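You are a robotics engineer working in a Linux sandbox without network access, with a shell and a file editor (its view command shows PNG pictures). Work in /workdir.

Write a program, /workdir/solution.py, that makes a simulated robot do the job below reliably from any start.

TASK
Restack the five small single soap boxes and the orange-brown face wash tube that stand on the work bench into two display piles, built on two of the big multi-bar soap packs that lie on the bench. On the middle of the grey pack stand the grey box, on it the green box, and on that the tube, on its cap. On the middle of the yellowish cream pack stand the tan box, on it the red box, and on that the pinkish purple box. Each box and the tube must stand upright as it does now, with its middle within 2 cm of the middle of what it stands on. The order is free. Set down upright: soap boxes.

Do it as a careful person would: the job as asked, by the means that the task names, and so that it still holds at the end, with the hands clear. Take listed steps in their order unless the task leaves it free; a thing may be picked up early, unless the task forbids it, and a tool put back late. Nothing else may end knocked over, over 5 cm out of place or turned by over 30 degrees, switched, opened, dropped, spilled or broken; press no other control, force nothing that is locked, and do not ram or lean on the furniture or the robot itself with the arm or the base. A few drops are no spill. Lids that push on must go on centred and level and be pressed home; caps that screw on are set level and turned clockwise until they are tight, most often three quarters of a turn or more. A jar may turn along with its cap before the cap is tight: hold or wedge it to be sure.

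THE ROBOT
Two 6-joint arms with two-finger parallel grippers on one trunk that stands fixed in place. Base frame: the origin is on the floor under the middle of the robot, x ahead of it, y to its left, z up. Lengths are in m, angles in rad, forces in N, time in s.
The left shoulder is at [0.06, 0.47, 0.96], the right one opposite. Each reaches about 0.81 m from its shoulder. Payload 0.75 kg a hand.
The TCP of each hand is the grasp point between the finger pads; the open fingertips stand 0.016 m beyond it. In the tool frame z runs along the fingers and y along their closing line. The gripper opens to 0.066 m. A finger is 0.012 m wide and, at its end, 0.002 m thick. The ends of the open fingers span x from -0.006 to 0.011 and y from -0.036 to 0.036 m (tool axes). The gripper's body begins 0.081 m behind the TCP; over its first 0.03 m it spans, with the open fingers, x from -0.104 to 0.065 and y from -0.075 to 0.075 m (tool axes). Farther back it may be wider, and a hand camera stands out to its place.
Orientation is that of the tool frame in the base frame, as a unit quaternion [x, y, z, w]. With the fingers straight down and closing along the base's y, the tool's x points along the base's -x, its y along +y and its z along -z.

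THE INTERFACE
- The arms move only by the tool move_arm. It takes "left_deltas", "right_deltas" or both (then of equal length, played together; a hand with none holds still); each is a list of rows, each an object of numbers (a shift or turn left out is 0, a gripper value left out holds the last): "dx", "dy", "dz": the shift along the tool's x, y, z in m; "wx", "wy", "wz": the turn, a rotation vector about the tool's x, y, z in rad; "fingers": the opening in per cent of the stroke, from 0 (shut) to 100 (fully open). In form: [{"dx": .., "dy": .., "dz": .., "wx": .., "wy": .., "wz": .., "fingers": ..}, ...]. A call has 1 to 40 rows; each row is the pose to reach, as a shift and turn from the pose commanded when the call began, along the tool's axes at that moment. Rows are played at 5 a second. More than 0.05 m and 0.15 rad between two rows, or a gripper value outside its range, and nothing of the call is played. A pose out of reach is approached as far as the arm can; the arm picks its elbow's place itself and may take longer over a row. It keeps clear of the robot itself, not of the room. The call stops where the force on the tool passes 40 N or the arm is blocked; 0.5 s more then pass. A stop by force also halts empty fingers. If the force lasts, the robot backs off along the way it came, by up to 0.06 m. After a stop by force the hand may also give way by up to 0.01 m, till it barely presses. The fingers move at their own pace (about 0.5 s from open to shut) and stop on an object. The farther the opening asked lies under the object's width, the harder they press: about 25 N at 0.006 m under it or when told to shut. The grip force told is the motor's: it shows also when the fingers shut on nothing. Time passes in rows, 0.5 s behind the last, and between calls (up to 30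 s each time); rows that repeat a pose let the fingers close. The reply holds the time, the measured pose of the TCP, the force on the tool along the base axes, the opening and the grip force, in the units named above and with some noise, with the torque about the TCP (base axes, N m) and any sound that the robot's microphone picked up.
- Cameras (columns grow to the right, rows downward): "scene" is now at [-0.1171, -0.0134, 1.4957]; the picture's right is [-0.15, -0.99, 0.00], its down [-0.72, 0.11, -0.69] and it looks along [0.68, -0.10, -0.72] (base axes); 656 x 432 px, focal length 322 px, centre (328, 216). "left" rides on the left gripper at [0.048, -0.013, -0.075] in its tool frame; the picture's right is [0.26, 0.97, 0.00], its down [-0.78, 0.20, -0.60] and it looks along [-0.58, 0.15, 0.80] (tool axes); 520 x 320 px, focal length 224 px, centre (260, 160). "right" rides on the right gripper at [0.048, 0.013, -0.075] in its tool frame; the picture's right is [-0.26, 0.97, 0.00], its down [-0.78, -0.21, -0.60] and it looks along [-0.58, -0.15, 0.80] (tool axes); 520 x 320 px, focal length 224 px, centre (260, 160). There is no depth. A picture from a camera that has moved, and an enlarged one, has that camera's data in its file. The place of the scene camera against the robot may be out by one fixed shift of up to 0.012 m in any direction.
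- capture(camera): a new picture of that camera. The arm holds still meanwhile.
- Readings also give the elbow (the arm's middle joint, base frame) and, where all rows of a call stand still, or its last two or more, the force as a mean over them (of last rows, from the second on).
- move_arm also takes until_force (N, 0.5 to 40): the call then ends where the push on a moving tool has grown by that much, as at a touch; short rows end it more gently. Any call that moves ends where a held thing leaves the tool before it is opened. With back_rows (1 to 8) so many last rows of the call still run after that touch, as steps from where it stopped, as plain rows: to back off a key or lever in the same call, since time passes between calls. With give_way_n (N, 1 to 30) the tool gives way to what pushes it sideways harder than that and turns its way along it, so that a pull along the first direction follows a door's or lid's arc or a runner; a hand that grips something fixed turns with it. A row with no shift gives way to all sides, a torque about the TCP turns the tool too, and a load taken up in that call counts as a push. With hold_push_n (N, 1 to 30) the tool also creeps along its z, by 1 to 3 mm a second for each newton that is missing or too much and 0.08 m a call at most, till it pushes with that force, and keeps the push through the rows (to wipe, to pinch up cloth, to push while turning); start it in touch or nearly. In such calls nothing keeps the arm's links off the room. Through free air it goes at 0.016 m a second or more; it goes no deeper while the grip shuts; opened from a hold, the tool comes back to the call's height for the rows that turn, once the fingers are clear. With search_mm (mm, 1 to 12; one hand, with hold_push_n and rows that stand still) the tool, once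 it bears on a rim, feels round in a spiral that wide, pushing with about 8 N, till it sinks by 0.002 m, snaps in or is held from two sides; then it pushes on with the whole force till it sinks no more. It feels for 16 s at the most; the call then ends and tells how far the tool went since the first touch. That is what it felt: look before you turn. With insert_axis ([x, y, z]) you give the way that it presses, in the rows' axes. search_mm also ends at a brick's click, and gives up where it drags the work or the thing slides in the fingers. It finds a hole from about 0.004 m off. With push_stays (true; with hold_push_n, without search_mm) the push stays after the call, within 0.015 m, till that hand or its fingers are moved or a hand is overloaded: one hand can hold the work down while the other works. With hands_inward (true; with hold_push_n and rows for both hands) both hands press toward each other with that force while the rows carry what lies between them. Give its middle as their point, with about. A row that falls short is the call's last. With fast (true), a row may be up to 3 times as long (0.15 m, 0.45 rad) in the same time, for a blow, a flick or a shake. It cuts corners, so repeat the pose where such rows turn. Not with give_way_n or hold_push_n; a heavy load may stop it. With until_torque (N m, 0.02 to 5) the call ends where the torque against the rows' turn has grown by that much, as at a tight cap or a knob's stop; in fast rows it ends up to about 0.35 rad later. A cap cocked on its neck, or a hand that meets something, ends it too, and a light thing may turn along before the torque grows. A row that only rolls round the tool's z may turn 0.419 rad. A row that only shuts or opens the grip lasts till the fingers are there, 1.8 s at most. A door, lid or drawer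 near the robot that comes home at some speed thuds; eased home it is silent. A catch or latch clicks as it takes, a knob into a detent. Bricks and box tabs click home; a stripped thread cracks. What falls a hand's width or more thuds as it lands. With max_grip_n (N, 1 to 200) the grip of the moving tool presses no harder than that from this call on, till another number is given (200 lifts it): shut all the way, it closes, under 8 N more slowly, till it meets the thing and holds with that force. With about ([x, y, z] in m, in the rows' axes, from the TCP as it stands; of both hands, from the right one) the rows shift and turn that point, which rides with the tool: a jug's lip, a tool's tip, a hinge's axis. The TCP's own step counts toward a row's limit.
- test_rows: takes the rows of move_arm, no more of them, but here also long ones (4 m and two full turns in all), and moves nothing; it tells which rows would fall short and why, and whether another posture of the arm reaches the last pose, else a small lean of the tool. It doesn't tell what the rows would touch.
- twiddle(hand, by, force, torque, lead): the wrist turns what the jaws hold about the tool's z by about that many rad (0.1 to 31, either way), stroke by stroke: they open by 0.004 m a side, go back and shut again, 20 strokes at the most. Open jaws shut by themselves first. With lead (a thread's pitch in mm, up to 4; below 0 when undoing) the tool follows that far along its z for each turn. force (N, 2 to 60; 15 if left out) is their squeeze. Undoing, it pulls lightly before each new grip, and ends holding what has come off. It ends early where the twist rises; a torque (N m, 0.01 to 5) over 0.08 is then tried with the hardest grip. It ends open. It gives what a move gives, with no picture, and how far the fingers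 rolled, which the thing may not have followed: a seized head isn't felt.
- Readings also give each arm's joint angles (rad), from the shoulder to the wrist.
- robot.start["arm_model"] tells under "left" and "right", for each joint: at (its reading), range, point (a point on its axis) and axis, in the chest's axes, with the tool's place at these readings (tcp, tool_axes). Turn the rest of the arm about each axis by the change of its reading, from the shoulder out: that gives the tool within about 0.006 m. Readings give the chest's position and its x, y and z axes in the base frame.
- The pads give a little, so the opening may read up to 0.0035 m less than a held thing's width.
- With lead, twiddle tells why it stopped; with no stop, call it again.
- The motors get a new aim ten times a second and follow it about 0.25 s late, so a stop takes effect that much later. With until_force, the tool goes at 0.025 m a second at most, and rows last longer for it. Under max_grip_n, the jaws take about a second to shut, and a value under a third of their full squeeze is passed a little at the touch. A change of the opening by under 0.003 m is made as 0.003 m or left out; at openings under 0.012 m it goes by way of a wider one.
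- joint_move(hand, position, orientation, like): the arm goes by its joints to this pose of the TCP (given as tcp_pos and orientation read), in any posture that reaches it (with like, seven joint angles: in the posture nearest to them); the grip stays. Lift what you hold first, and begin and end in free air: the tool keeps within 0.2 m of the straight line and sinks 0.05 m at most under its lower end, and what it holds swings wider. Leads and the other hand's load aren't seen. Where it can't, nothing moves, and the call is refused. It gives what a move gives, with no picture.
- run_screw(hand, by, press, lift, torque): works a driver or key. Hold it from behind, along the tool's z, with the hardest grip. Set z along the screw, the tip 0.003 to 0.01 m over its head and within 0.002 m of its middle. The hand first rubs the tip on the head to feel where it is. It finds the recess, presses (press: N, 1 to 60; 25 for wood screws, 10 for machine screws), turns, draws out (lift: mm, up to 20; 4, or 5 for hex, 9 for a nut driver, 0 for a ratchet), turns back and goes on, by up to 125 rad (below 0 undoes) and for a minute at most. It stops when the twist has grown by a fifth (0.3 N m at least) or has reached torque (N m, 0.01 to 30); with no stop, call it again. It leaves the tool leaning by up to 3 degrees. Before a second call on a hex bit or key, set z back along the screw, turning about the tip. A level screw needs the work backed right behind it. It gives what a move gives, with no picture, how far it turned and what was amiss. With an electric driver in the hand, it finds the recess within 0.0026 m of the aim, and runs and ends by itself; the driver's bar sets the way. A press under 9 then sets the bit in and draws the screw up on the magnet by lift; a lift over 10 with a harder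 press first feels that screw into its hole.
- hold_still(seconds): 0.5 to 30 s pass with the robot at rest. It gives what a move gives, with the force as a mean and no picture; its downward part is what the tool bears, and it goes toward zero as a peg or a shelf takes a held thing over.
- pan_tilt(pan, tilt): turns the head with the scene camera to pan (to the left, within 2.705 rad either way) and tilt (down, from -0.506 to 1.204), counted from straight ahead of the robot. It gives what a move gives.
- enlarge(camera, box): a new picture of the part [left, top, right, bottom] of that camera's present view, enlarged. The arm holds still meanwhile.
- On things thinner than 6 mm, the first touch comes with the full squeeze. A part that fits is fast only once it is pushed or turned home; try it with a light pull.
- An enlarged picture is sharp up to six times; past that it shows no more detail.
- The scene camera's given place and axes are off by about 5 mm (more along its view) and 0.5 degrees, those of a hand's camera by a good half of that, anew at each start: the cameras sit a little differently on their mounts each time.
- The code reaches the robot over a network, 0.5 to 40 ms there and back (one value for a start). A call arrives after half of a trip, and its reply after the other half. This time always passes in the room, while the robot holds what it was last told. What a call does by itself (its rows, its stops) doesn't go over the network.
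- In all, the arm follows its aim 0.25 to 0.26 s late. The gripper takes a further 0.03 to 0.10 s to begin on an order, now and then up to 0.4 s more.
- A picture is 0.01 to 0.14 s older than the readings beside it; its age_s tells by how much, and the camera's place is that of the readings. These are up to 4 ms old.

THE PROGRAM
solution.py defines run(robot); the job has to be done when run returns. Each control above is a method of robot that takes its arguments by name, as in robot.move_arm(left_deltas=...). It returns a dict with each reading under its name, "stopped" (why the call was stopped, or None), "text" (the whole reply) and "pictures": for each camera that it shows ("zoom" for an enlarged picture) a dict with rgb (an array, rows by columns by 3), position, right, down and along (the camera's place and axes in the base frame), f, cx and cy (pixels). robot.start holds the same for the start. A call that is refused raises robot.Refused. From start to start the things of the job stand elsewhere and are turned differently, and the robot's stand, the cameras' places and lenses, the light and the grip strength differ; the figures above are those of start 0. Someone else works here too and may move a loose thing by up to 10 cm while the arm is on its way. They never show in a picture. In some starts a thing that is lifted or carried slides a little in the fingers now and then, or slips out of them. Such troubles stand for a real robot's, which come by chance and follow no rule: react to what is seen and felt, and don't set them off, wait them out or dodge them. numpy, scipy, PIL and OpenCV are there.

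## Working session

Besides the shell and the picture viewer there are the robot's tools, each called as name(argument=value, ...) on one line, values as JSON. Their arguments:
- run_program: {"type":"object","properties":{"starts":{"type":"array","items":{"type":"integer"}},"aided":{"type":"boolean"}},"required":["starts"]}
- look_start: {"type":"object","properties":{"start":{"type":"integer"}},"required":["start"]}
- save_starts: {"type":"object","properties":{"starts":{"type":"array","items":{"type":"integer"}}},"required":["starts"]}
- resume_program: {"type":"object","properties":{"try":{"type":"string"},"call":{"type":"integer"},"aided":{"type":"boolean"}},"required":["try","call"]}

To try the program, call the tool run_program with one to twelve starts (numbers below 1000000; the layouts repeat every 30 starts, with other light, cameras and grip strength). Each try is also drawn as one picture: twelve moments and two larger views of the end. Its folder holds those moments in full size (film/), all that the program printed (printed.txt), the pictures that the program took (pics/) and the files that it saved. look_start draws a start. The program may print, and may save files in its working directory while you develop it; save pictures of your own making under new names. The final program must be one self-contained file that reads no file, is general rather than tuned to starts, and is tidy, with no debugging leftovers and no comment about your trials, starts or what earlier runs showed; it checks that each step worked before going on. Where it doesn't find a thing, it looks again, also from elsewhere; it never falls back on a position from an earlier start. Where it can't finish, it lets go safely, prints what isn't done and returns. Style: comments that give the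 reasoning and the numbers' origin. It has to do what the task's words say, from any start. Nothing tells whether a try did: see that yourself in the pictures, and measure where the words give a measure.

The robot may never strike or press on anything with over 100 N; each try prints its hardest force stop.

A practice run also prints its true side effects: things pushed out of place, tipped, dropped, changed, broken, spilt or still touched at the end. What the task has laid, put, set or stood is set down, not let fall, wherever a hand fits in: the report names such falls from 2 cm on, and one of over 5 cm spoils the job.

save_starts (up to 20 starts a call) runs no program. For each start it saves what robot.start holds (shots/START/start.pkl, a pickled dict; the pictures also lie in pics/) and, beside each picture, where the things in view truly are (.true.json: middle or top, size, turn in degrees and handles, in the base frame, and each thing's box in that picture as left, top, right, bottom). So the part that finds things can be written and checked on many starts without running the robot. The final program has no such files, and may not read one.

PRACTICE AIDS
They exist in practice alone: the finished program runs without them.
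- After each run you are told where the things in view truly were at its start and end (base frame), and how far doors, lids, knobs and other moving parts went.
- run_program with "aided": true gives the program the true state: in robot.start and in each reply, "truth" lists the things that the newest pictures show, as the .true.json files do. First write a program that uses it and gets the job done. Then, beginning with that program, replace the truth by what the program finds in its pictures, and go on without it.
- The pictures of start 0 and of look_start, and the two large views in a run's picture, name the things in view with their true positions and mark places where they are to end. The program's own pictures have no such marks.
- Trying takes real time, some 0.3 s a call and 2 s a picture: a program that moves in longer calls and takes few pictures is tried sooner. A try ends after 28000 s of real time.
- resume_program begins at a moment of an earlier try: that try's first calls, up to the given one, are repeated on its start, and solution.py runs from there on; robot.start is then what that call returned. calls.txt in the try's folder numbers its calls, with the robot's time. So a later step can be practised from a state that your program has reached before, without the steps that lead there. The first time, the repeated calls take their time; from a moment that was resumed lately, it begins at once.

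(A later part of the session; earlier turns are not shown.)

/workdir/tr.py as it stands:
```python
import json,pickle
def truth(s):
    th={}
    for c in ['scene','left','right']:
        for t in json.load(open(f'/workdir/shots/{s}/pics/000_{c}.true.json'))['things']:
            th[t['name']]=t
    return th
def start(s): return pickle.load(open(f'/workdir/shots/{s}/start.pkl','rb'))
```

```bash
cd /workdir; cat src/40_arm.py src/42_motion.py src/50_planning.py
```

```text
# ---------------------------------------------------------------- the arms

def tool_axes(heading, lean):
    """Fingers leaning from straight down toward the heading, and closing level."""
    return turn(heading * UP) @ turn([0, np.pi - lean, 0])


class Links:
    """An arm's kinematics, from the model that the robot gives of itself."""

    def __init__(self, model, chest):
        points = np.array(model["point"])
        self.shoulder = points[1] + chest
        self.upper = np.linalg.norm(points[3] - points[1])
        self.fore = np.linalg.norm(points[5] - points[3])
        self.hand = np.linalg.norm(model["tcp"] - points[5])
        # The upper arm is cranked: it leans forward by this much when its joint reads zero.
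        self.crank = np.arccos(unit(points[3] - points[1])[2]) * np.sign(
            np.cross(UP, points[3] - points[1]) @ model["axis"][1]) - model["at"][1]
        self.low, self.high = np.delete(model["range"], 2, axis=0).T

    def solve(self, poses):
        """Joint angles (elbow up, wrist bent down), elbow and wrist for a stack of tool poses."""
        wrist = poses[..., :3, 3] - self.hand * poses[..., :3, 2]
        x, y, z = np.moveaxis(wrist - self.shoulder, -1, 0)
        swing, stretch = np.arctan2(y, x), np.sqrt(x * x + y * y + z * z)
        bend = np.arccos(np.clip((stretch ** 2 - self.upper ** 2 - self.fore ** 2)
                                 / (2 * self.upper * self.fore), -1, 1))
        lift = np.arctan2(np.hypot(x, y), z) - np.arctan2(self.fore * np.sin(bend),
                                                          self.upper + self.fore * np.cos(bend))
        swung = turn(swing[..., None] * UP)
        elbow = self.shoulder + self.upper * (swung @ turn(lift[..., None] * [0, 1, 0]))[..., 2]
        local = np.swapaxes(swung @ turn((lift + bend)[..., None] * [0, 1, 0]), -1, -2) @ poses[..., :3, :3]
        angles = np.stack([swing, lift - self.crank, bend + self.crank,
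                           np.arctan2(local[..., 1, 2], local[..., 0, 2]),
                           np.arccos(np.clip(local[..., 2, 2], -1, 1)),
                           np.arctan2(local[..., 2, 1], -local[..., 2, 0])], -1)
        return angles, elbow, wrist

    def forward(self, angles):
        swing, lift, bend, roll, pitch, spin = angles
        upper = turn(swing * UP) @ turn([0, lift + self.crank, 0])
        fore = upper @ turn([0, bend - self.crank, 0])
        axes = fore @ turn(roll * UP) @ turn([0, pitch, 0]) @ turn(spin * UP)
        return frame(self.shoulder + self.upper * upper[:, 2] + self.fore * fore[:, 2]
                     + self.hand * axes[:, 2], axes)


# A joint stays put while its aim lies within PLAY of its angle plus SAG. Both were measured
# by jogging the arms (rad; swing, lift, bend, roll, pitch, spin) and are refined on the way.
SAG = np.array([0.0, -0.017, -0.007, 0.0, 0.0, 0.0])
PLAY = np.array([0.002, 0.017, 0.009, 0.003, 0.004, 0.004])
# The hand is not where it is read because each joint's zero is off (rad), the head's camera
# is shifted against the robot, and the hand's camera against the hand (m). This is by how much.
ERRORS = np.r_[0.025, 0.012, 0.012, 0.06, 0.04, 0.06, 0.01, 0.01, 0.003, 0.003, 0.003, 0.003]
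DRIFT = np.r_[[0.001] * 3, [0.002] * 3, [0.0007] * 3, [0.0] * 3]    # from look to look: the links flex
STROKE = 0.066
STRETCH = 0.597     # shoulder to wrist; the straight arm measures 0.606


def hand_balls():
    """Balls (x, y, z, radius; tool axes) that cover the gripper, the fingers as when shut."""
    fingers = [(x, side * thick / 2, z, max(thick / 2, 0.004))
               for z, wide, thick in ((0.012, 0.007, 0.004), (0.0, 0.010, 0.007), (-0.012, 0.013, 0.011),
                                      (-0.025, 0.016, 0.014), (-0.04, 0.022, 0.02), (-0.06, 0.025, 0.025))
               for x in (0.002 - wide + thick / 2, 0.002 + wide - thick / 2) for side in (-1, 1)]
    rail = [(x, y, -0.096, 0.018) for x in (-0.014, 0.014) for y in span(0.06, 0.03)]
    camera = [(0.052, y, -0.08, 0.019) for y in (-0.01, 0.01)]
    mount = [(-0.077, 0, -0.11, 0.035)]
    wrist = [(0, 0, -0.13, 0.04), (0, 0, -0.165, 0.045), (0, 0, -0.2, 0.055)]
    return np.array(fingers + rail + camera + mount + wrist), len(fingers)


BALLS, FINGER_BALLS = hand_balls()


class Arm:
    """Moves one arm along true poses, in spite of its friction and its crooked readings."""

    def __init__(self, robot, side):
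        self.robot, self.side = robot, side
        self.links = Links(robot.start["arm_model"][side], np.array(robot.start["chest position"]))
        self.errors, self.covariance = np.zeros(12), np.diag(ERRORS ** 2)
        self.sag, self.play, self.way = SAG.copy(), PLAY.copy(), np.zeros(6)
        self.opening = STROKE
        self.aim = None         # the pose last commanded, while it is known
        self.take(robot.start)

    def take(self, reply):
        self.read = frame(reply[self.side + "_tcp_pos"],
                          Rotation.from_quat(reply[self.side + "_orientation"]).as_matrix())
        self.angles = self.links.solve(self.read)[0]
        self.width, self.joints = reply[self.side + "_grip_width"], list(reply[self.side + "_joint angles"])

    def pose_with(self, errors):
        return shifted(self.links.forward(self.angles + errors[:6]), errors[6:9])

    @property
    def pose(self):
        return self.pose_with(self.errors)

    def slopes(self):
        """How the hand's pose, as its camera tells it, changes with each of the errors."""
        poses = [self.pose_with(errors) @ frame(errors[9:]) for errors in self.errors + 1e-5 * np.eye(13, 12)]
        return np.array([difference(poses[-1], pose) for pose in poses[:-1]]).T / 1e-5

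    def spread(self):
        """How far off the hand's pose may still be."""
        slopes = self.slopes()
        return np.sqrt(np.diag(slopes @ self.covariance @ slopes.T)) + doubt(0.002, 0.008)

    def locate(self, step, noise):
        """A camera shows the hand that step away from where it was thought to be (Kalman filter)."""
        slopes, covariance = self.slopes(), self.covariance + np.diag(DRIFT ** 2)
        gain = covariance @ slopes.T @ np.linalg.inv(slopes @ covariance @ slopes.T + np.diag(noise ** 2))
        self.errors = self.errors + gain @ step
        self.covariance = covariance - gain @ slopes @ covariance

    def solve(self, poses):
        """The joints' readings, the elbow and the wrist when the hand is truly at these poses."""
        shift = self.errors[6:9]
        angles, elbow, wrist = self.links.solve(frame(-shift) @ poses)
        return angles - self.errors[:6], elbow + shift, wrist + shift

    def body(self, poses, openings):
        """For a stack of tool poses: the strain on the reach (0 at ease, over 1 beyond it),
        and the middles and radii of balls that cover hand and forearm."""
        angles, elbow, wrist = self.solve(poses)
        reach = wrist - self.links.shoulder - self.errors[6:9]
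        spare = np.minimum(angles - self.links.low, self.links.high - angles).min(-1)
        # With the wrist straight (pitch 0) or over the shoulder, joints would whirl about.
        strain = np.maximum(0, 1 + np.max([(np.linalg.norm(reach, axis=1) - STRETCH) / 0.035,
                                           (0.06 - spare) / 0.15, (0.25 - angles[:, 4]) / 0.3,
                                           (0.14 - np.hypot(reach[:, 0], reach[:, 1])) / 0.05], axis=0))
        local = np.tile(BALLS[:, :3], (len(poses), 1, 1))
        local[:, :FINGER_BALLS, 1] += np.sign(BALLS[:FINGER_BALLS, 1]) * np.reshape(openings, (-1, 1)) / 2
        forearm = wrist[:, None] + np.arange(1, 7)[:, None] / 6 * (elbow - wrist)[:, None]
        return strain, np.concatenate([apply(poses, local), forearm], 1), np.r_[BALLS[:, 3], 0.055, [0.045] * 5]

    def bulk(self):
        """Balls over the parts of the arm that hide things from the head."""
        _, points, radii = self.body(self.pose[None], self.width)
        return list(zip(points[0, FINGER_BALLS:], radii[FINGER_BALLS:]))

    def view(self):
        picture = self.robot.capture(camera=self.side)["pictures"][self.side]
        return View(picture, self.pose @ frame(self.errors[9:]) @ np.linalg.inv(self.read))

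    def anchor(self):
        """Rows count from the commanded pose, which no reading tells: command one outright."""
        aim = self.links.forward(self.angles + self.sag)
        self.take(self.robot.joint_move(hand=self.side, position=aim[:3, 3].tolist(), like=self.joints,
                                        orientation=Rotation.from_matrix(aim[:3, :3]).as_quat().tolist()))
        self.aim, self.way = aim, np.zeros(6)

    def play_rows(self, aims):
        """Command these poses, a row each; steps over the rows' limits are divided."""
        poses = [self.aim]
        for aim in aims:
            last, step = poses[-1], difference(poses[-1], aim)
            parts = int(max(np.linalg.norm(step[:3]) / 0.048, np.linalg.norm(step[3:]) / 0.13)) + 1
            poses += [nudge(last, step * (part + 1) / parts) for part in range(parts)]
        for first in range(1, len(poses), 40):
            some = poses[first:first + 40]
            rows = [dict(zip(("dx", "dy", "dz", "wx", "wy", "wz", "fingers"),
                             map(float, [*step[:3, 3], *turn_vector(step[:3, :3]), 100 * self.opening / STROKE])))
                    for step in np.linalg.inv(self.aim) @ some]
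            reply = self.robot.move_arm(**{self.side + "_deltas": rows})
            self.take(reply)
            self.aim = some[-1]
            if reply["stopped"]:
                self.anchor()
                raise Trouble(f"the {self.side} arm was stopped: {reply['stopped']}")

    def follow(self, poses, learn=True):
        """Pass through the poses, a row each. Each joint's aim leads by its play, on the side
        that it is moving to. In free air, what is left over teaches sag and play."""
        there, aim = self.angles, self.links.solve(self.aim)[0]
        way, aims = np.zeros(6), []
        for angles in self.solve(np.array(poses))[0]:
            moves = np.abs(angles - there) > 0.0015
            way = np.where(moves, np.sign(angles - there), way)
            there = np.where(moves, angles, there)
            aim = np.where(moves, there + self.sag + way * self.play, aim)
            aims.append(self.links.forward(aim))
        self.play_rows(aims + aims[-1:])
        if learn:
            # After a reversal, half of the miss is put down to the play, which was crossed twice.
            change = (way * self.way < 0) * way * (there - self.angles) / 4
            self.play = np.clip(self.play + change, 0.4 * PLAY, 1.7 * PLAY)
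            self.sag = np.where(way != 0, aim - self.angles - way * self.play, self.sag)
        self.way = np.where(way != 0, way, self.way) * learn

    def straight(self, goal, pace=0.012, learn=True):
        """Go straight to goal, by pace metres a row."""
        start, step = self.pose, difference(self.pose, goal)
        rows = int(max(np.linalg.norm(step[:3]), 0.25 * np.linalg.norm(step[3:])) / pace) + 1
        self.follow([nudge(start, step * (row + 1) / rows) for row in range(rows)], learn)

    def settle(self, goal, within=0.002):
        """Correct until the hand is within that many metres, and ten times as many rad, of goal."""
        for _ in range(4):
            miss = difference(self.pose, goal)
            if max(np.linalg.norm(miss[:3]), np.linalg.norm(miss[3:]) / 10) < within:
                return
            self.straight(goal, 0.008)
        if np.linalg.norm(self.pose[:3, 3] - goal[:3, 3]) > 0.006:
            raise Trouble(f"the {self.side} hand is held back")

    def grip(self, opening):
        self.opening = opening
        self.play_rows([self.aim] * 2)


# ---------------------------------------------------------------- planning

BACK = 0.07         # the fingers come and go along themselves over this length
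HOVER = 0.03        # things are lifted, and lined up, this far over what they stand on
ROOM = 0.025        # wanted around the robot on its way: it cuts corners and sags


def distance_to(thing, pose, points):
    """Signed distance from the points to the thing; the tube counts as a stack of rounded slabs."""
    local = (points - pose[:3, 3]) @ pose[:3, :3]
    half, rounding = thing.size / 2, np.zeros(1)
    if thing.is_tube:
        a, b = (np.interp(local[..., 2] + half[2], TUBE_SECTIONS[:, 0], TUBE_SECTIONS[:, k]) for k in (1, 2))
        half, rounding = np.stack([a - b, 0 * b, b * 0 + half[2] - b], -1), b
    beyond = np.abs(local) - half
    return np.linalg.norm(np.maximum(beyond, 0), axis=-1) + np.minimum(beyond.max(-1), 0) - rounding


def grasps_of(thing):
    """Tool poses in the thing's frame, with the opening and the cost of each. The fingers close
    across its y, near its centre of mass and so deep that it may slide some way."""
    if thing.is_tube:   # heights of 0.07 to 0.11 m: it is 36 to 23 mm thick there
        places = [((0, 0, -0.015), 0.066, 0.0), ((0, 0, 0.005), 0.066, 0.3), ((0, 0, 0.025), 0.06, 1.5)]
    else:               # the narrow opening leaves 9 mm a side, for close neighbours
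        places = [((0, 0, 0), 0.066, 0.0), ((0, 0, 0), 0.055, 0.8), ((0, 0, 0.012), 0.066, 1.2), ((0, 0, 0.012), 0.055, 2.0)]
    grasps = [(frame(place, tool_axes(heading, lean)), opening, cost)
              for place, opening, cost in places for heading in (0, np.pi)
              for lean in np.arange(-24, 24) * np.pi / 24]
    return tuple(map(np.array, zip(*grasps)))


class Planner:
    """Finds grasps, places and ways for one arm among what the scene holds."""

    def __init__(self, arm, scene):
        self.arm, self.scene = arm, scene

    def gaps(self, points, radii, others):
        """Least distance from each set of balls to the bench, the walls and the others,
        and to the clutter, whose height is only known to be no more than is mapped."""
        left, right = self.scene.walls[1], self.scene.walls[0]
        solid = np.minimum(points[..., 2] - BENCH_Z + 0.005, np.minimum(left + 0.1 - points[..., 1], points[..., 1] - right))
        for other, where in others:
            near = np.linalg.norm(points - where[:3, 3], axis=-1) < 0.2
            solid[near] = np.minimum(solid[near], distance_to(other, where, points[near]))
        clutter = self.scene.look_up(self.scene.clutter, points)
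        return (solid - radii).min(-1), (clutter - radii).min(-1)

    def hidden(self, points, radii, spots, eye):
        """For each set of balls, the share of its spots that they hide from eye."""
        rays = unit(eye - spots)
        along = np.einsum("nsk,nbk->nsb", rays, points) - (rays * spots).sum(-1)[..., None]
        square = ((points[:, None] - spots[:, :, None]) ** 2).sum(-1) - along ** 2
        return ((square < radii ** 2) & (along > 0)).any(-1).mean(-1)

    def costs(self, thing, stands, grasps, others, watched=False):
        """How awkward it is to take up or set down the thing, for each stand (rows) and grasp
        (columns); infinite where it can't be done. If watched, the head has to see the thing."""
        local, openings, _ = grasps
        hands = stands[:, None] @ local
        costs = np.full(hands.shape[:2], np.inf)
        # The fingers close level and point downward, with the hand's camera on their underside.
        rows, columns = np.nonzero((np.abs(hands[..., 2, 1]) < 0.35) & (hands[..., 2, 2] < -0.05)
                                   & (hands[..., 2, 0] < 0.3))
        hands, opening = hands[rows, columns], openings[columns]
        strain, gap, clutter = np.zeros(len(rows)), np.ones(len(rows)), np.ones(len(rows))
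        for rise, back in ((HOVER, 0), (0, BACK), (0, BACK / 2), (0, 0)):
            alive = np.flatnonzero((strain <= 1) & (gap > 0.004))
            poses = frame(rise * UP) @ hands[alive] @ frame((0, 0, -back))
            more, points, radii = self.arm.body(poses, opening[alive])
            gaps = self.gaps(points, radii, others)
            strain[alive], gap[alive] = np.maximum(strain[alive], more), np.minimum(gap[alive], gaps[0])
            clutter[alive] = np.minimum(clutter[alive], gaps[1])
        stand = stands[rows[alive]]
        inside = apply(np.linalg.inv(stand), points[:, FINGER_BALLS:])
        gap[alive] = np.minimum(gap[alive], (distance_to(thing, np.eye(4), inside) - radii[FINGER_BALLS:]).min(-1))
        cost = (2 * strain ** 2 + (np.maximum(0.022 - gap, 0) / 0.007) ** 2
                + np.maximum(0.015 - clutter, 0) / 0.004 + 0.5 * (1 + hands[:, 2, 2])
                + 6 * np.maximum(hands[:, 2, 0] + 0.25, 0))     # from straight above it sees one face only
        if watched:
            spots = apply(stand, thing.spots[::len(thing.spots) // 12])
            cost[alive] += 6 * self.hidden(points, radii, spots, self.scene.plain.eye) ** 2
        costs[rows, columns] = np.where((strain <= 1) & (gap > 0.004), cost, np.inf)
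        return costs

    def viewpoint(self, thing, heading, lean):
        """A roomy pose, with about that heading and lean, that has the thing in plain view."""
        choices = grid(span(1.5, 0.3), [0.1, 0.35, 0.6, 0.85], [0.11, 0.14, 0.17, 0.2])
        poses = np.array([frame(thing.position, tool_axes(heading + swing, slant)) @ frame((0.035, 0, -distance))
                          for swing, slant, distance in choices])
        strain, points, radii = self.arm.body(poses, STROKE)
        gap, clutter = self.gaps(points, radii, self.scene.placed())
        sight = np.linspace(thing.position, apply(poses, np.array([[0.048, 0, -0.075]]))[:, 0], 12, axis=1)
        free = self.gaps(sight, 0.0, self.scene.placed(thing))[0]
        cost = (np.abs(choices[:, 0]) + np.abs(choices[:, 1] - lean) + 8 * choices[:, 2] + strain ** 2
                + 100 * (np.maximum(0.05 - gap, 0) + np.maximum(0.03 - clutter, 0) + np.maximum(0.025 - free, 0)))
        cost[(strain > 0.8) | (gap < 0.03)] = np.inf
        if not np.isfinite(cost.min()):
            raise Trouble(f"no place to look at the {thing.name} from")
        return poses[cost.argmin()]

    def station(self, pose):
        """A pose as the wrist's place and the tool's heading, roll and pitch. Blending these keeps
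        the wrist within reach and a held thing upright."""
        wrist = pose[:3, 3] - self.arm.links.hand * pose[:3, 2]
        heading, roll, pitch = Rotation.from_matrix(pose[:3, :3]).as_euler("ZXY")
        swing = np.arctan2(*(wrist - self.arm.links.shoulder)[1::-1])
        return np.r_[wrist, swing + (heading - swing + np.pi) % (2 * np.pi) - np.pi, roll, pitch % (2 * np.pi)]

    def poses_along(self, stations, pace):
        """Poses through the stations, at most pace metres apart, starting and ending gently."""
        steps = np.diff(stations, axis=0)
        lengths = np.r_[0, np.cumsum(np.linalg.norm(steps[:, :3], axis=1)
                                     + 0.2 * np.linalg.norm(steps[:, 3:], axis=1) + 1e-9)]
        count = int(lengths[-1] / pace) + 5
        speeds = np.minimum(np.minimum(np.arange(count) + 1, count - np.arange(count)), 5)
        marks = np.cumsum(speeds) / speeds.sum() * lengths[-1]
        blend = np.array([np.interp(marks, lengths, column) for column in stations.T]).T
        poses = np.tile(np.eye(4), (count, 1, 1))
        poses[:, :3, :3] = Rotation.from_euler("ZXY", blend[:, 3:]).as_matrix()
        poses[:, :3, 3] = blend[:, :3] + self.arm.links.hand * poses[:, :3, 2]
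        return poses

    def detours(self, ends):
        """Lists of stations from one end to the other, the shortest first: up, drawn in
        toward the shoulder and across, turning on the way, before it or after it."""
        shoulder, ways = self.arm.links.shoulder, [ends]
        for rise, radius in grid([-0.06, -0.03, 0, 0.02, 0.04, 0.07, 0.1, 0.14, 0.18, 0.24], [0.6, 0.48, 0.38, 0.28]):
            up = ends.copy()
            up[:, 2] = np.maximum(ends[:, 2], ends[:, 2].max() + rise)
            out = up[:, :2] - shoulder[:2]
            length = np.linalg.norm(out, axis=1, keepdims=True)
            most = np.sqrt(np.maximum(0.58 ** 2 - (up[:, 2:3] - shoulder[2]) ** 2, 0.04))
            up[:, :2] = shoulder[:2] + unit(out) * np.minimum(length, most)
            near = up.copy()
            near[:, :2] = shoulder[:2] + unit(out) * np.minimum(np.minimum(length, most), radius)
            for middle in ([], [np.r_[near[0, :3], near[1, 3:]]], [np.r_[near[1, :3], near[0, 3:]]]):
                ways.append(np.array([ends[0], up[0], near[0], *middle, near[1], up[1], ends[1]]))
                ways.append(np.array([ends[0], near[0], *middle, near[1], ends[1]]))
        return sorted(ways, key=lambda way: np.linalg.norm(np.diff(way, axis=0) * [1, 1, 1, 0.2, 0.2, 0.2], axis=1).sum())

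    def route(self, start, goal, load=None, held=None, pace=0.035):
        """Poses from start to goal with room all along, or None. A load rides at held in the hand."""
        others, best = self.scene.placed(load), (-np.inf, None)
        for way in self.detours(np.array([self.station(start), self.station(goal)])):
            poses = np.r_[start[None], self.poses_along(way, 0.02)]
            strain, points, radii = self.arm.body(poses, STROKE if load is None else load.size[1])
            if strain.max() > max(1.0, strain[0], strain[-1]) + 0.05:
                continue
            gap, clutter = self.gaps(points, radii, others)
            if load is not None:
                spots = apply(poses @ held, np.r_[load.spots[::3], load.shape.corners[::1 + 3 * load.is_tube]])
                gap, clutter = np.minimum((gap, clutter), self.gaps(spots, 0.0, others))
            # Near its ends a way can't have more room than they have.
            gone = np.r_[0, np.cumsum(np.linalg.norm(np.diff(poses[:, :3, 3], axis=0), axis=1))]
            spare = [(room - np.minimum(ROOM, np.minimum(room[0] + 0.15 * gone, room[-1] + 0.15 * (gone[-1] - gone)))).min()
                     for room in (gap, clutter)]
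            score = min(spare[0], 0) + 0.2 * min(spare[1] + 0.005, 0)
            if gap.min() > min(0.004, gap[0], gap[-1]) - 0.001 and score > best[0]:
                best = score, way
            if best[0] > -0.002:
                break
        return None if best[1] is None else self.poses_along(best[1], pace)
```

```bash
cd /workdir; cat src/60_handling.py src/70_job.py
```

```text
# ---------------------------------------------------------------- taking up and setting down

def heading_of(hand):
    return np.arctan2(-hand[0, 1], hand[1, 1])


class Hand:
    """One arm at work: it looks, grasps, carries and sets down, and checks each of these."""

    def __init__(self, arm, scene):
        self.arm, self.scene = arm, scene
        self.planner = Planner(arm, scene)
        self.load = self.held = None        # the thing in the fingers, and its pose in the tool frame
        self.looks = 0
        # Over its own shoulder the hand is out of the head's view of the bench.
        self.home = frame(arm.links.shoulder + [0.2, 0, 0.2], tool_axes(0, 0))

    def route(self, goal):
        route = self.planner.route(self.arm.pose, goal, self.load, self.held, 0.04 if self.load is None else 0.025)
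        if route is None:
            raise Trouble(f"the {self.arm.side} hand finds no free way")
        return route

    def park(self):
        if np.linalg.norm(self.arm.pose[:3, 3] - self.home[:3, 3]) > 0.04:
            self.arm.follow(self.route(self.home), learn=False)     # folded up, it sags less than at work

    def sight(self, thing, wide=False):
        """Find the thing with the hand's camera, and from that where the hand truly is.
        If wide, the other things in the picture help to fix the hand's turn."""
        arm = self.arm
        view, hand, spread, others = arm.view(), arm.pose, arm.spread(), self.scene.placed(thing)
        middle = hand[:3, 3]
        reach = 2 * (spread[:3].max() + spread[3:].max() * np.linalg.norm(thing.position - middle))
        step = difference(thing.pose, track(view, thing, thing.pose, min(reach, 0.05), others, spread, middle), middle)
        if wide:
            things = [thing] + [other for other, where in others if view.holds(view.project(where[:3, 3]))
                                and np.linalg.norm(where[:3, 3] - view.eye) < 0.5]

            def poses_of(step):
                return [nudge(other.pose, step, middle) for other in things]

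            for reaches in ((0.006, 0.003), (0.0015, 0.001)):
                pairs = list(zip(things, poses_of(step)))
                sights = [(view, other, [pair for pair in pairs if pair[0] is not other]) for other in things]
                step = fit(sights, poses_of, spread, step, reaches)
        change = np.linalg.inv(nudge(np.eye(4), step, middle))
        view.pose = change @ view.pose
        match, _, outline = agreement(view, thing, thing.pose, others)
        if not confirms(match, outline):
            raise Trouble(f"the hand's camera does not show the {thing.name} in its place")
        arm.locate(difference(hand, change @ hand), doubt(0.001, 0.005 if wide else 0.015))
        learn_print(view, thing, thing.pose, others)

    def look_at(self, thing, heading, lean=0.4):
        self.arm.follow(self.route(self.planner.viewpoint(thing, heading, lean)))
        self.scene.check_near(thing.position)
        self.sight(thing, wide=True)

    def true_up(self):
        """Looks at boxes from three sides set the joints' zeros apart, so that the hand's pose
        is known to about 2 mm and half a degree wherever it goes."""
        shoulder = self.arm.links.shoulder
        boxes = [thing for thing, _ in self.scene.placed() if thing.name.endswith("box")]
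        while self.looks < 3 and boxes:
            swing, lean, distance = ((0.9, 0.3, 0.4), (0.0, 0.8, 0.6), (-0.9, 0.5, 0.45))[self.looks]
            box = min(boxes, key=lambda box: abs(np.linalg.norm(box.position - shoulder) - distance))
            self.looks += 1
            self.look_at(box, np.arctan2(*(box.position - shoulder)[1::-1]) + swing * np.sign(shoulder[1]), lean)

    def check_load(self):
        """See how the load sits in the fingers; returns how far (m) it has slid or swung."""
        arm, thing, before = self.arm, self.load, self.held
        if arm.width < 0.01:
            raise Trouble(f"the {thing.name} has slipped out")
        view, hand = arm.view(), arm.pose
        pose = track_in_hand(view, thing, hand, self.held)
        match, _, outline = agreement(view, thing, pose, [])
        if confirms(match, outline):
            self.held = np.linalg.inv(hand) @ pose
            learn_print(view, thing, pose, [])
        thing.pose = hand @ self.held
        corners = thing.shape.corners
        return np.linalg.norm(apply(self.held, corners) - apply(before, corners), axis=1).max()

    def watch_load(self):
        """Find the load with the head's camera, which also shows what it is to stand on."""
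        arm, thing, hand = self.arm, self.load, self.arm.pose
        guess, others = hand @ self.held, self.scene.placed(thing)
        view = self.scene.close_up(thing, guess)
        pose = track(view, thing, guess, 0.008, others, arm.spread())
        match, area, outline = agreement(view, thing, pose, others)
        if area > 1e-3 and confirms(match, outline):
            arm.locate(difference(guess, pose, hand[:3, 3]), doubt(0.0015, 0.012))
        thing.pose = arm.pose @ self.held

    def pick(self, thing, grasp, opening):
        arm, goal = self.arm, thing.pose @ grasp
        arm.opening = opening
        arm.follow(self.route(goal @ frame((0, 0, -BACK))))
        self.scene.check_near(thing.position)
        for back in (0.04, 0.0):
            self.sight(thing)
            stop = thing.pose @ grasp @ frame((0, 0, -back))
            arm.straight(stop)
            arm.settle(stop, 0.003)
        self.sight(thing)
        arm.settle(thing.pose @ grasp)
        arm.grip(0.0)
        self.load, self.held = thing, np.linalg.inv(arm.pose) @ thing.pose
        self.check_load()
        arm.straight(shifted(arm.pose, (HOVER + 0.004) * UP), 0.007)     # the load makes the arm sag
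        self.check_load()

    def carry(self, stand):
        """Bring the load over the stand. False if it has shifted so far that this needs a new plan."""
        arm, thing = self.arm, self.load
        route = self.route(shifted(stand, HOVER * UP) @ np.linalg.inv(self.held))
        # It is checked once more before it comes over anything, in case it hangs lower by then.
        far = np.flatnonzero(np.linalg.norm(apply(route, self.held[None, :3, 3])[:, 0] - stand[:3, 3], axis=1) > 0.11)
        if len(far) > 6:
            arm.follow(self.route(route[far[-1]]))
            if self.check_load() > 0.005:
                return False
            route = self.route(route[-1])
        arm.follow(route)
        return self.check_load() < 0.012

    def put(self, stand):
        """Lower the load from over the stand until it rests there, let go and draw back."""
        arm, thing = self.arm, self.load
        for height in (0.018, 0.007):
            self.watch_load()
            goal = shifted(stand, height * UP) @ np.linalg.inv(self.held)
            arm.straight(goal, 0.006)
            arm.settle(goal)
            self.check_load()
        self.watch_load()
        goal = stand @ np.linalg.inv(self.held)
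        arm.settle(shifted(goal, 0.006 * UP))
        # The force reading is mostly friction; the touch shows as the hand falling behind its aim.
        for depth in np.arange(0, 0.02, 0.003):
            arm.straight(shifted(goal, -depth * UP), 0.004, learn=False)
            if arm.pose[2, 3] - goal[2, 3] + depth > 0.005:
                break
        self.let_go(stand)

    def let_go(self, stand):
        arm = self.arm
        arm.grip(min(STROKE, arm.width + 0.022))
        self.load.pose, self.load = stand, None
        arm.straight(arm.pose @ frame((0, 0, -BACK)))
        arm.opening = STROKE

    def recover(self):
        """After trouble: give up a load that is gone, and draw empty fingers back from the things."""
        arm = self.arm
        if self.load is not None and arm.width < 0.01:
            self.load.pose, self.load = None, None
        if self.load is None:
            _, points, radii = arm.body(arm.pose[None], arm.width)
            if self.planner.gaps(points, radii, self.scene.placed())[0][0] < 0.02:
                arm.straight(arm.pose @ frame((0, 0, -0.05)))
            arm.opening = STROKE
# ---------------------------------------------------------------- the job

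PILES = (("grey pack", "grey box", "green box", "tube"), ("cream pack", "tan box", "red box", "purple box"))
CENTRED = 0.012     # of the 2 cm allowed; the rest is left for the error of seeing it
Plan = namedtuple("Plan", "cost hand thing grasp opening stands")


def rests_on(thing, support):
    """The thing's distance from the support's middle if it is on top of it, else None."""
    if thing is support or thing.pose is None or support.pose is None:
        return None
    foot = thing.position[2] - rest_height(thing, thing.pose[:3, :3])
    top = support.position[2] + rest_height(support, -support.pose[:3, :3])
    off = np.linalg.norm((thing.position - support.position)[:2])
    return off if abs(foot - top) < 0.012 and off < 0.075 else None


def stands_on(thing, support):
    off = rests_on(thing, support)
    return off is not None and off < CENTRED and tilt(thing.pose) < 0.1


class Job:
    def __init__(self, robot):
        self.scene = Scene(robot, [Arm(robot, side) for side in ("left", "right")])
        self.hands = [Hand(arm, self.scene) for arm in self.scene.arms]
        self.piles = [[self.scene.things[name] for name in pile] for pile in PILES]

    def open_steps(self):
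        """(level, thing, support) for the lowest thing of each pile that isn't in its place."""
        steps = [next(((level, thing, support) for level, (support, thing) in enumerate(zip(pile, pile[1:]))
                       if not stands_on(thing, support)), None) for pile in self.piles]
        return [step for step in steps if step]

    def pile_stands(self, thing, support):
        """Poses on the support's middle, and their costs: a box is steadiest in line with a box."""
        yaws = np.arange(48) * np.pi / 24
        middle = support.position + UP * (support.size[2] + thing.size[2]) / 2
        stands = nudge(frame(middle, support.pose[:3, :3]), slide(np.c_[0 * yaws, 0 * yaws, yaws]))
        return stands, np.abs(np.sin(yaws)) * (thing.name.endswith("box") and support.name.endswith("box"))

    def bench_stands(self, thing):
        """Upright poses on bare parts of the bench, out of the piles' way, and their costs."""
        scene = self.scene
        places = grid(np.arange(0.28, 0.62, 0.03), np.arange(-0.56, 0.57, 0.04), [BENCH_Z + 0.01])
        room = np.minimum(scene.look_up(distance_transform_edt(scene.on_bench) * CELL, places),
                          scene.look_up(scene.clutter, places))
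        for other, where in scene.placed(thing):
            room = np.minimum(room, distance_to(other, where, places) - 0.03 * other.name.endswith("pack"))
        cost = 30 * np.maximum(0.11 - room, 0) + 3 * np.linalg.norm((places - thing.position)[:, :2], axis=1)
        cost[room < 0.065] = np.inf
        chosen = peaks(-cost, places, 14, 0.055)
        yaws = np.arange(12) * np.pi / 6
        stands = [frame((*places[index, :2], BENCH_Z + thing.size[2] / 2), turn(yaw * UP))
                  for index in chosen for yaw in yaws]
        return np.reshape(stands, (-1, 4, 4)), np.repeat(cost[chosen], len(yaws))

    def plan(self, thing, stands, hands, others=None):
        """The least awkward way to bring the thing from where it is to one of the stands."""
        others = self.scene.placed(thing) if others is None else others
        grasps, best = grasps_of(thing), Plan(np.inf, None, thing, None, None, stands)
        for hand in hands:
            take = hand.planner.costs(thing, thing.pose[None], grasps, others)[0] + grasps[2]
            usable = np.flatnonzero(np.isfinite(take))
            leave = hand.planner.costs(thing, stands[0], [column[usable] for column in grasps], others, True)
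            total = take[usable] + (leave + stands[1][:, None]).min(0, initial=np.inf)
            if total.min(initial=np.inf) < best.cost:
                index = usable[total.argmin()]
                best = Plan(total.min(), hand, thing, grasps[0][index], grasps[1][index], stands)
        return best

    def stopovers(self, thing, goals):
        """Stands on the bench, each with the cost of taking the thing on from there to the goals."""
        (stands, costs), grasps, others = self.bench_stands(thing), grasps_of(thing), self.scene.placed(thing)
        onward = np.full(len(stands), np.inf)
        for hand in self.hands:
            leave = (hand.planner.costs(thing, goals[0], grasps, others, True) + goals[1][:, None]).min(0) + grasps[2]
            usable = np.argsort(leave)[:min(24, np.isfinite(leave).sum())]
            take = hand.planner.costs(thing, stands, [column[usable] for column in grasps], others)
            onward = np.minimum(onward, (take + leave[usable]).min(1, initial=np.inf))
        return stands, costs + onward

    def next_move(self, thing, support):
        """Straight to the pile if that is easy; else by way of the bench, with a new grasp;
        else whatever is in the way is set aside."""
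        loose = [other for other, _ in self.scene.placed() if not other.name.endswith("pack")]
        for other in sorted(loose, key=lambda other: -other.position[2]):
            if other is not thing and (rests_on(other, support) is not None or rests_on(other, thing) is not None):
                return self.next_aside(other, loose)
        goals = self.pile_stands(thing, support)
        best = self.plan(thing, goals, self.hands)
        if best.cost > 7:
            stands, costs = self.stopovers(thing, goals)
            best = min(best, self.plan(thing, (stands, costs + 3), self.hands), key=lambda plan: plan.cost)
        if best.cost > 12:
            for other in loose:
                if other is not thing and other.position[2] < BENCH_Z + 0.09 \
                        and np.linalg.norm(other.position - thing.position) < 0.25:
                    others = [pair for pair in self.scene.placed(thing) if pair[0] is not other]
                    freed = self.plan(thing, goals, self.hands, others).cost
                    if freed + 5 < best.cost:
                        aside = self.next_aside(other, loose, thing)
                        best = min(best, aside._replace(cost=aside.cost + freed + 5), key=lambda plan: plan.cost)
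        return best

    def next_aside(self, thing, loose, away_from=None):
        """A move to the bench of the thing, or first of what stands on it."""
        above = [other for other in loose if rests_on(other, thing) is not None]
        if above:
            return self.next_aside(above[0], loose)
        stands, costs = self.bench_stands(thing)
        if away_from is not None:
            costs = costs + 10 * (np.linalg.norm((stands[:, :3, 3] - away_from.position)[:, :2], axis=1) < 0.18)
        return self.plan(thing, (stands, costs), self.hands)

    def fetch(self, steps):
        """Take up the thing that is best moved next. Low levels go first, so that the arms
        need not pass tall piles, and the tube, which topples easily, comes last."""
        plans = []
        for level, thing, support in sorted(steps, key=lambda step: step[0] + step[1].is_tube):
            if thing.pose is not None and support.pose is not None and not (plans and plans[0].cost < 5):
                plan = self.next_move(thing, support)
                plans.append(plan._replace(cost=plan.cost + 4 * len(plans)))
        plan = min(plans, key=lambda plan: plan.cost, default=None)
        if plan is None or not np.isfinite(plan.cost):
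            raise Trouble("nothing that is left can be found and reached")
        hand, thing = plan.hand, plan.thing
        hand.true_up()
        hand.look_at(thing, heading_of(thing.pose @ plan.grasp))
        better = self.plan(thing, plan.stands, [hand])
        plan = better if np.isfinite(better.cost) else plan
        hand.pick(thing, plan.grasp, plan.opening)
        return plan

    def deliver(self, hand, stands):
        """Set the load down on the best of the stands for the way it now sits in the fingers."""
        thing = hand.load
        for _ in range(4):
            grasp = np.linalg.inv(hand.held)[None], np.array([hand.arm.width + 0.022]), np.zeros(1)
            costs = hand.planner.costs(thing, stands[0], grasp, self.scene.placed(thing), True)[:, 0] + stands[1]
            if not np.isfinite(costs).any():
                raise Trouble(f"the {thing.name} can't be set down there as it is held")
            stand = stands[0][costs.argmin()]
            if hand.carry(stand):
                self.scene.check_near(stand[:3, 3], thing)
                return hand.put(stand)
        raise Trouble(f"the {thing.name} keeps sliding")

    def step(self):
        """One move of one thing. True if there was nothing left to do."""
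        for hand in self.hands:
            hand.recover()
            if hand.load is not None:
                self.scene.refresh(hand.load)
                self.deliver(hand, self.bench_stands(hand.load))
            hand.park()
        self.scene.refresh()
        steps = self.open_steps()
        if steps:
            plan = self.fetch(steps)
            self.deliver(plan.hand, plan.stands)
        return not steps

    def run(self):
        for hand in self.hands:
            hand.arm.anchor()
            hand.arm.straight(hand.home, 0.03, learn=False)
        self.scene.aim_head()
        self.scene.first_survey()
        troubles = 0
        while troubles < 4:
            try:
                if self.step():
                    print("Both piles stand.")
                    return
            except Trouble as trouble:
                print(f"Trouble: {trouble}.")
                troubles += 1


def run(robot):
    Job(robot).run()
```

```bash
cd /workdir; cat debug.py build.sh lib.py t12.py
```

```text
# ======== practice-only instrumentation ========
import pickle as _pk, time as _tm, traceback as _tb
_run = run
_TRUE={'dusty rose soap pack':'grey pack','dusty lemon soap pack':'cream pack','menthol soap box':'grey box','aloe soap box':'green box','clay face wash tube':'tube','shea soap box':'tan box','tulsi soap box':'red box','honey soap box':'purple box'}
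np.set_printoptions(suppress=True, linewidth=200, precision=1)
class _Rec:
    def __init__(s, robot):
        s.r, s.start, s.Refused, s.log, s.truth, s.t, s.n, s.npic = robot, robot.start, robot.Refused, [], {}, 0, 0, 0
    def __getattr__(s, k):
        def f(**kw):
            r = getattr(s.r, k)(**kw); s.n += 1; s.t = r.get('t', s.t)
            if r.get('pictures'): s.npic += 1
            for t in r.get('truth', []) or []:
                if t['name'] in _TRUE and r.get('pictures'):
                    n = _TRUE[t['name']]; old = s.truth.get(n); s.truth[n] = t
                    if old and n not in _G.get('busy', ()) and np.abs(np.subtract(old['centre'], t['centre'])).max() > 0.0025:
                        _p('!! truth: %s moved %s -> %s yaw %s->%s tilt %s' % (n, old['centre'], t['centre'], old['yaw'], t['yaw'], t['tilt']))
            d = {a: v for a, v in r.items() if a not in ('text',)}
            if d.get('pictures'):
                d['pictures'] = {c: dict(p, rgb=cv2.imencode('.jpg', np.ascontiguousarray(p['rgb']), [1, 95])[1]) for c, p in d['pictures'].items()}
            s.log.append((k, kw, d))
            if r.get('stopped'): _p('!! stopped', r['stopped'])
            return r
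        return f
_G = {}
def _p(*a): print('%3d %5.1f' % (_G['R'].n, _G['R'].t), *a, flush=True)
def _f(d): return '[%.1f %.1f %.1f|%.1f %.1f %.1f]' % (*(d[:3] * 1e3), *np.degrees(d[3:]))
def _tr(th):
    t = _G['R'].truth.get(th.name)
    if t is None or th.pose is None: return ''
    return 'err %s tilt %s/%.1f' % ((th.position - t['centre']) * 1e3 - _G.get('off', 0), t['tilt'], np.degrees(tilt(th.pose)))
def _wrap(cls, name, before, after):
    o = getattr(cls, name) if isinstance(cls, type) else cls[name]
    def f(*a, **k):
        b = before(*a, **k) if before else None
        try: r = o(*a, **k)
        except Trouble as e:
            _p('TROUBLE in', name, e, _G.get('ag')); raise
        if after: after(b, r, *a, **k)
        return r
    if isinstance(cls, type): setattr(cls, name, f)
    else: cls[name] = f
_wrap(globals(), 'agreement', None, lambda b, r, *a: _G.update(ag='m%.2f a%.0f o%.2f' % (r[0], r[1] * 1e4, r[2])))
def _surveyed(b, r, s):
    T = _G['R'].truth; E = [(t.position - T[n]['centre']) * 1e3 for n, t in s.things.items() if n in T and t.pose is not None]
    if E: _G['off'] = np.mean(E, 0) * [1, 1, 0]
    _p('survey', {n: None if t.pose is None else np.round(t.position[:2], 3).tolist() for n, t in s.things.items()}, _G.get('off'))
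_wrap(Scene, 'first_survey', None, _surveyed)
_wrap(Scene, 'still_there', None, lambda b, r, s, th: (r is not True or 'v' in _FLAGS) and _p('  still', th.name, r, _G['ag'], _tr(th)))
_wrap(Hand, 'sight', lambda s, *a, **k: s.arm.pose, lambda b, r, s, th, *a, **k: _p('  sight', th.name, _f(difference(b, s.arm.pose)), _G['ag'], *(('dq', np.degrees(s.arm.errors[:6]), s.arm.errors[6:] * 1e3) if k.get('wide') else ())))
_wrap(Hand, 'check_load', lambda s: s.held, lambda b, r, s, *a, **k: _p('  load', _f(difference(b, s.held, np.zeros(3))), _G['ag'], 'w%.1f' % (s.arm.width * 1e3), _tr(s.load)))
_wrap(Hand, 'watch_load', lambda s, *a: s.arm.pose @ s.held, lambda b, r, s, *a: _p('  watch', _f(difference(b, s.load.pose)), _G['ag'], _tr(s.load), s.load.position * 1e3))
_wrap(Hand, 'pick', lambda s, th, g, o: (_G.update(busy=[th.name]), _p('PICK', s.arm.side, th.name, 'lean %.0f' % np.degrees(np.arccos(-(th.pose @ g)[2, 2])), 'head %.0f' % np.degrees(np.arctan2(-(th.pose @ g)[0, 1], (th.pose @ g)[1, 1])), g[:3, 3] * 1e3, o)), None)
_wrap(Hand, 'put', lambda s, st, *a: _p('PUT', st[:3, 3] * 1e3), None)
_wrap(Hand, 'let_go', lambda s, st: _p('  letgo', _f(difference(st, s.arm.pose @ s.held))), lambda *a: _G.update(busy=[]))
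_wrap(Job, 'next_move', None, lambda b, r, s, th, su: _p('plan', th.name, '->', r.thing.name, '%.1f' % r.cost, len(r.stands[0])))
_wrap(Scene, 'find', None, lambda b, r, s, th, *a: s.clutter is not None and _p('  find', th.name, '%.2f' % th.score, _tr(th)))
_wrap(Arm, 'follow', None, lambda b, r, s, poses, learn=True: 'm' in _FLAGS and _p('    move', len(poses), 'miss', _f(difference(poses[-1], s.pose)), 'sag', s.sag * 1e3, 'play', s.play * 1e3, '' if learn else 'CONTACT'))
_CASES = []
def _case(name):
    def before(view, thing, *a):
        a = [[(o.name, w) for o, w in x] if isinstance(x, list) else x for x in a]
        _CASES.append((name, _G['R'].n, view.pose.copy(), view.white, view.balls, thing.name, thing.print.astype(np.float16), thing.sharpness.astype(np.float16), a))
    _wrap(globals(), name, before, None)
for _n in ('track', 'track_in_hand'): _case(_n)
def run(robot):
    R = _G['R'] = _Rec(robot); t0 = _tm.time()
    try: _run(R)
    except Exception: _p(_tb.format_exc())
    _p('real %.0f s, cpu %.0f s, pictures %d' % (_tm.time() - t0, _tm.process_time(), R.npic))
    _pk.dump(_CASES, open('cases.pkl', 'wb'))
    _pk.dump((R.log, {k: v for k, v in robot.start.items() if k != 'pictures'}), open('log.pkl', 'wb'))
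#!/bin/bash
# build.sh final | build.sh FLAGS
cd /workdir
python - "$1" <<'P'
import sys,glob
parts=[open(f).read().strip('\n') for f in sorted(glob.glob('src/[0-9]*.py'))]
s='\n\n\n'.join(parts)+'\n'
if sys.argv[1]!='final': s+=open('debug.py').read()+'_FLAGS = %r\n'%sys.argv[1]
compile(s,'solution.py','exec');open('solution.py','w').write(s);print(len(s.splitlines()),'lines')
P
import glob,pickle
for _f in sorted(glob.glob('/workdir/src/[0-9]*.py')): exec(compile(open(_f).read(),_f,'exec'))
from mont import mont
def load(s,run='004'): return pickle.load(open(f'/workdir/runs/{run}_start{s}/log.pkl','rb'))
def tframe(t): return frame(t['centre'],turn([0,0,np.radians(t['yaw'])]))
def draw(view,shape,T,img,col=(0,255,0)):
    P,D,_=shape.edges(T,view.eye,0.002)
    for u,v in view.project(apply(T,P)):
        if 0<=u<img.shape[1]-1 and 0<=v<img.shape[0]-1: img[int(round(v)),int(round(u))]=col
    return img
TRUE={'grey pack':'dusty rose soap pack','cream pack':'dusty lemon soap pack','grey box':'menthol soap box','green box':'aloe soap box','tube':'clay face wash tube','tan box':'shea soap box','red box':'tulsi soap box','purple box':'honey soap box'}
def mosaic(pics):
    x0=[int(round(pics[0]['cx']-p['cx'])) for p in pics]
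    rgb=np.zeros((pics[0]['rgb'].shape[0],x0[-1]+656,3),np.uint8)
    for p,x in zip(pics,x0): rgb[:,x:x+656]=p['rgb']
    return dict(pics[0],rgb=rgb)
def logof(run):
    L,st=pickle.load(open(f'/workdir/runs/{run}/log.pkl','rb'))
    for k,kw,d in L:
        for c,p in (d.get('pictures') or {}).items(): p['rgb']=cv2.imdecode(p['rgb'],1)
    return L,st
def pics(run,ns,out='pics/a.png',cols=3,scale=.7,gamma=.8):
    L,_=logof(run);mont([(255*(list(L[n-1][2]['pictures'].values())[0]['rgb']/255.)**gamma).astype(np.uint8) for n in ns],out,cols,scale)
def cases(run):
    L,_=logof(run);out=[]
    for name,n,pose,white,balls,tn,pr,sh,a in pickle.load(open(f'/workdir/runs/{run}/cases.pkl','rb')):
        TH=job_things();th=TH[tn];th.print=pr.astype(np.float32);th.sharpness=sh.astype(float)
        d=L[n-1][2];p=list(d['pictures'].values())[0];v=View(p,white=white,balls=balls);v.pose=pose;v.rgb=p['rgb']
        a=[[(TH[o],w) for o,w in x] if isinstance(x,list) else x for x in a]
        t=[t for t in d.get('truth',[]) if t['name']==TRUE[tn]]
        out.append((name,n,v,th,a,t[0] if t else None))
    return out
def show(v,th,T,others=()):
    img=(255*(v.rgb/255.)**.7).astype(np.uint8);m=unhidden(v,T,others)==0;img[m]=img[m]//2+np.array([90,0,0],np.uint8)
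    P,D,_=th.shape.edges(T,v.eye,0.002)
    for u in v.project(apply(T,P)): cv2.circle(img,(int(round(u[0])),int(round(u[1]))),1,(0,0,255),-1)
    return img
# offline planning on all layouts
from t10 import *
from tr import truth,start
import os,sys
def clutter(s):
    f=f'pics/clut{s}.pkl'
    if not os.path.exists(f):
        S=Scene(Fake(load(s)),[]);S.aim_head();S.first_survey();pickle.dump((S.clutter.astype(np.float32),S.on_bench,S.walls,S.plain.pose),open(f,'wb'))
    return pickle.load(open(f,'rb'))
class R: pass
def world(s):
    r=R();r.start=start(s);J=Job(r);S=J.scene;T=truth(s)
    S.clutter,S.on_bench,S.walls,p=clutter(min(s,11));S.plain=R();S.plain.eye=p[:3,3]
    for n,t in S.things.items(): t.pose=tframe(T[TRUE[n]])
    if s>11:
        S.clutter=S.clutter*0+1;S.walls=(-.72,.7);S.on_bench=((MAP_X[:,None]>min(t.position[0] for t in S.things.values())-.05)&(np.abs(MAP_Y)<.7)).astype(np.uint8)
    return J
def simulate(J):
    S=J.scene;out=[]
    for h in J.hands:
        h.true_up=lambda:0;h.cur=h.home
        def look(th,hd,h=h):
            V=h.planner.viewpoint(th,hd,.4);h.bad='' if h.planner.route(h.home,V) is not None else 'A';h.cur=V
        def pick(th,g,o,h=h):
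            if h.planner.route(h.cur,th.pose@g@frame((0,0,-BACK))) is None: h.bad+='B'
        h.look_at=look;h.pick=pick
    for k in range(10):
        st=J.open_steps()
        if not st: return out
        try: p=J.fetch(st)
        except Trouble as e: return out+[str(e)]
        h,th=p.hand,p.thing;c=h.planner.costs(th,p.stands[0],(p.grasp[None],np.array([p.opening]),0),S.placed(th),True)[:,0]+p.stands[1];stand=p.stands[0][c.argmin()]
        H0=th.pose@p.grasp;H1=stand@p.grasp
        if h.planner.route(frame(HOVER*UP)@H0,frame(HOVER*UP)@H1,th,np.linalg.inv(p.grasp)) is None: h.bad+='C'
        th.pose=stand
        if h.planner.route(H1@frame((0,0,-BACK)),h.home) is None: h.bad+='D'
        out.append('%s %s%s%3d %4.1f%s'%(th.name[:4],h.arm.side[0],'>' if len(p.stands[0])==48 else '_',np.degrees(np.arcsin(-H0[2,0])),p.cost,h.bad))
    return out+['LOOP']
if __name__=='__main__':
  for s in (map(int,sys.argv[1:]) if sys.argv[1:] else range(30)):
    t0=time.time();print('%2d'%s,'|'.join(simulate(world(s))),'%.0fs'%(time.time()-t0))
```

View /workdir/start0/pics/000_scene.png

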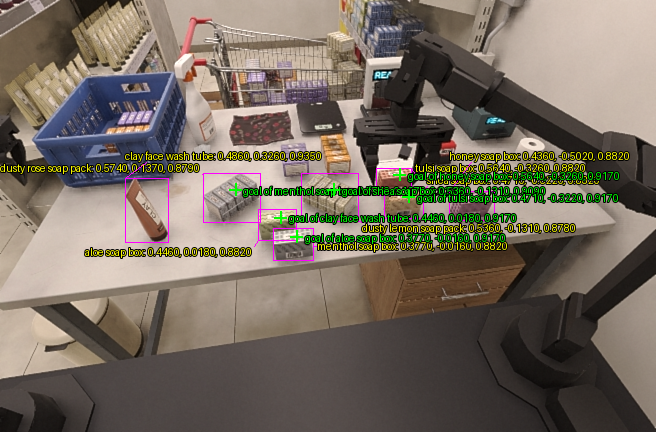

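```bash
cd /workdir; ./build.sh x
```

```text
1614 lines
```

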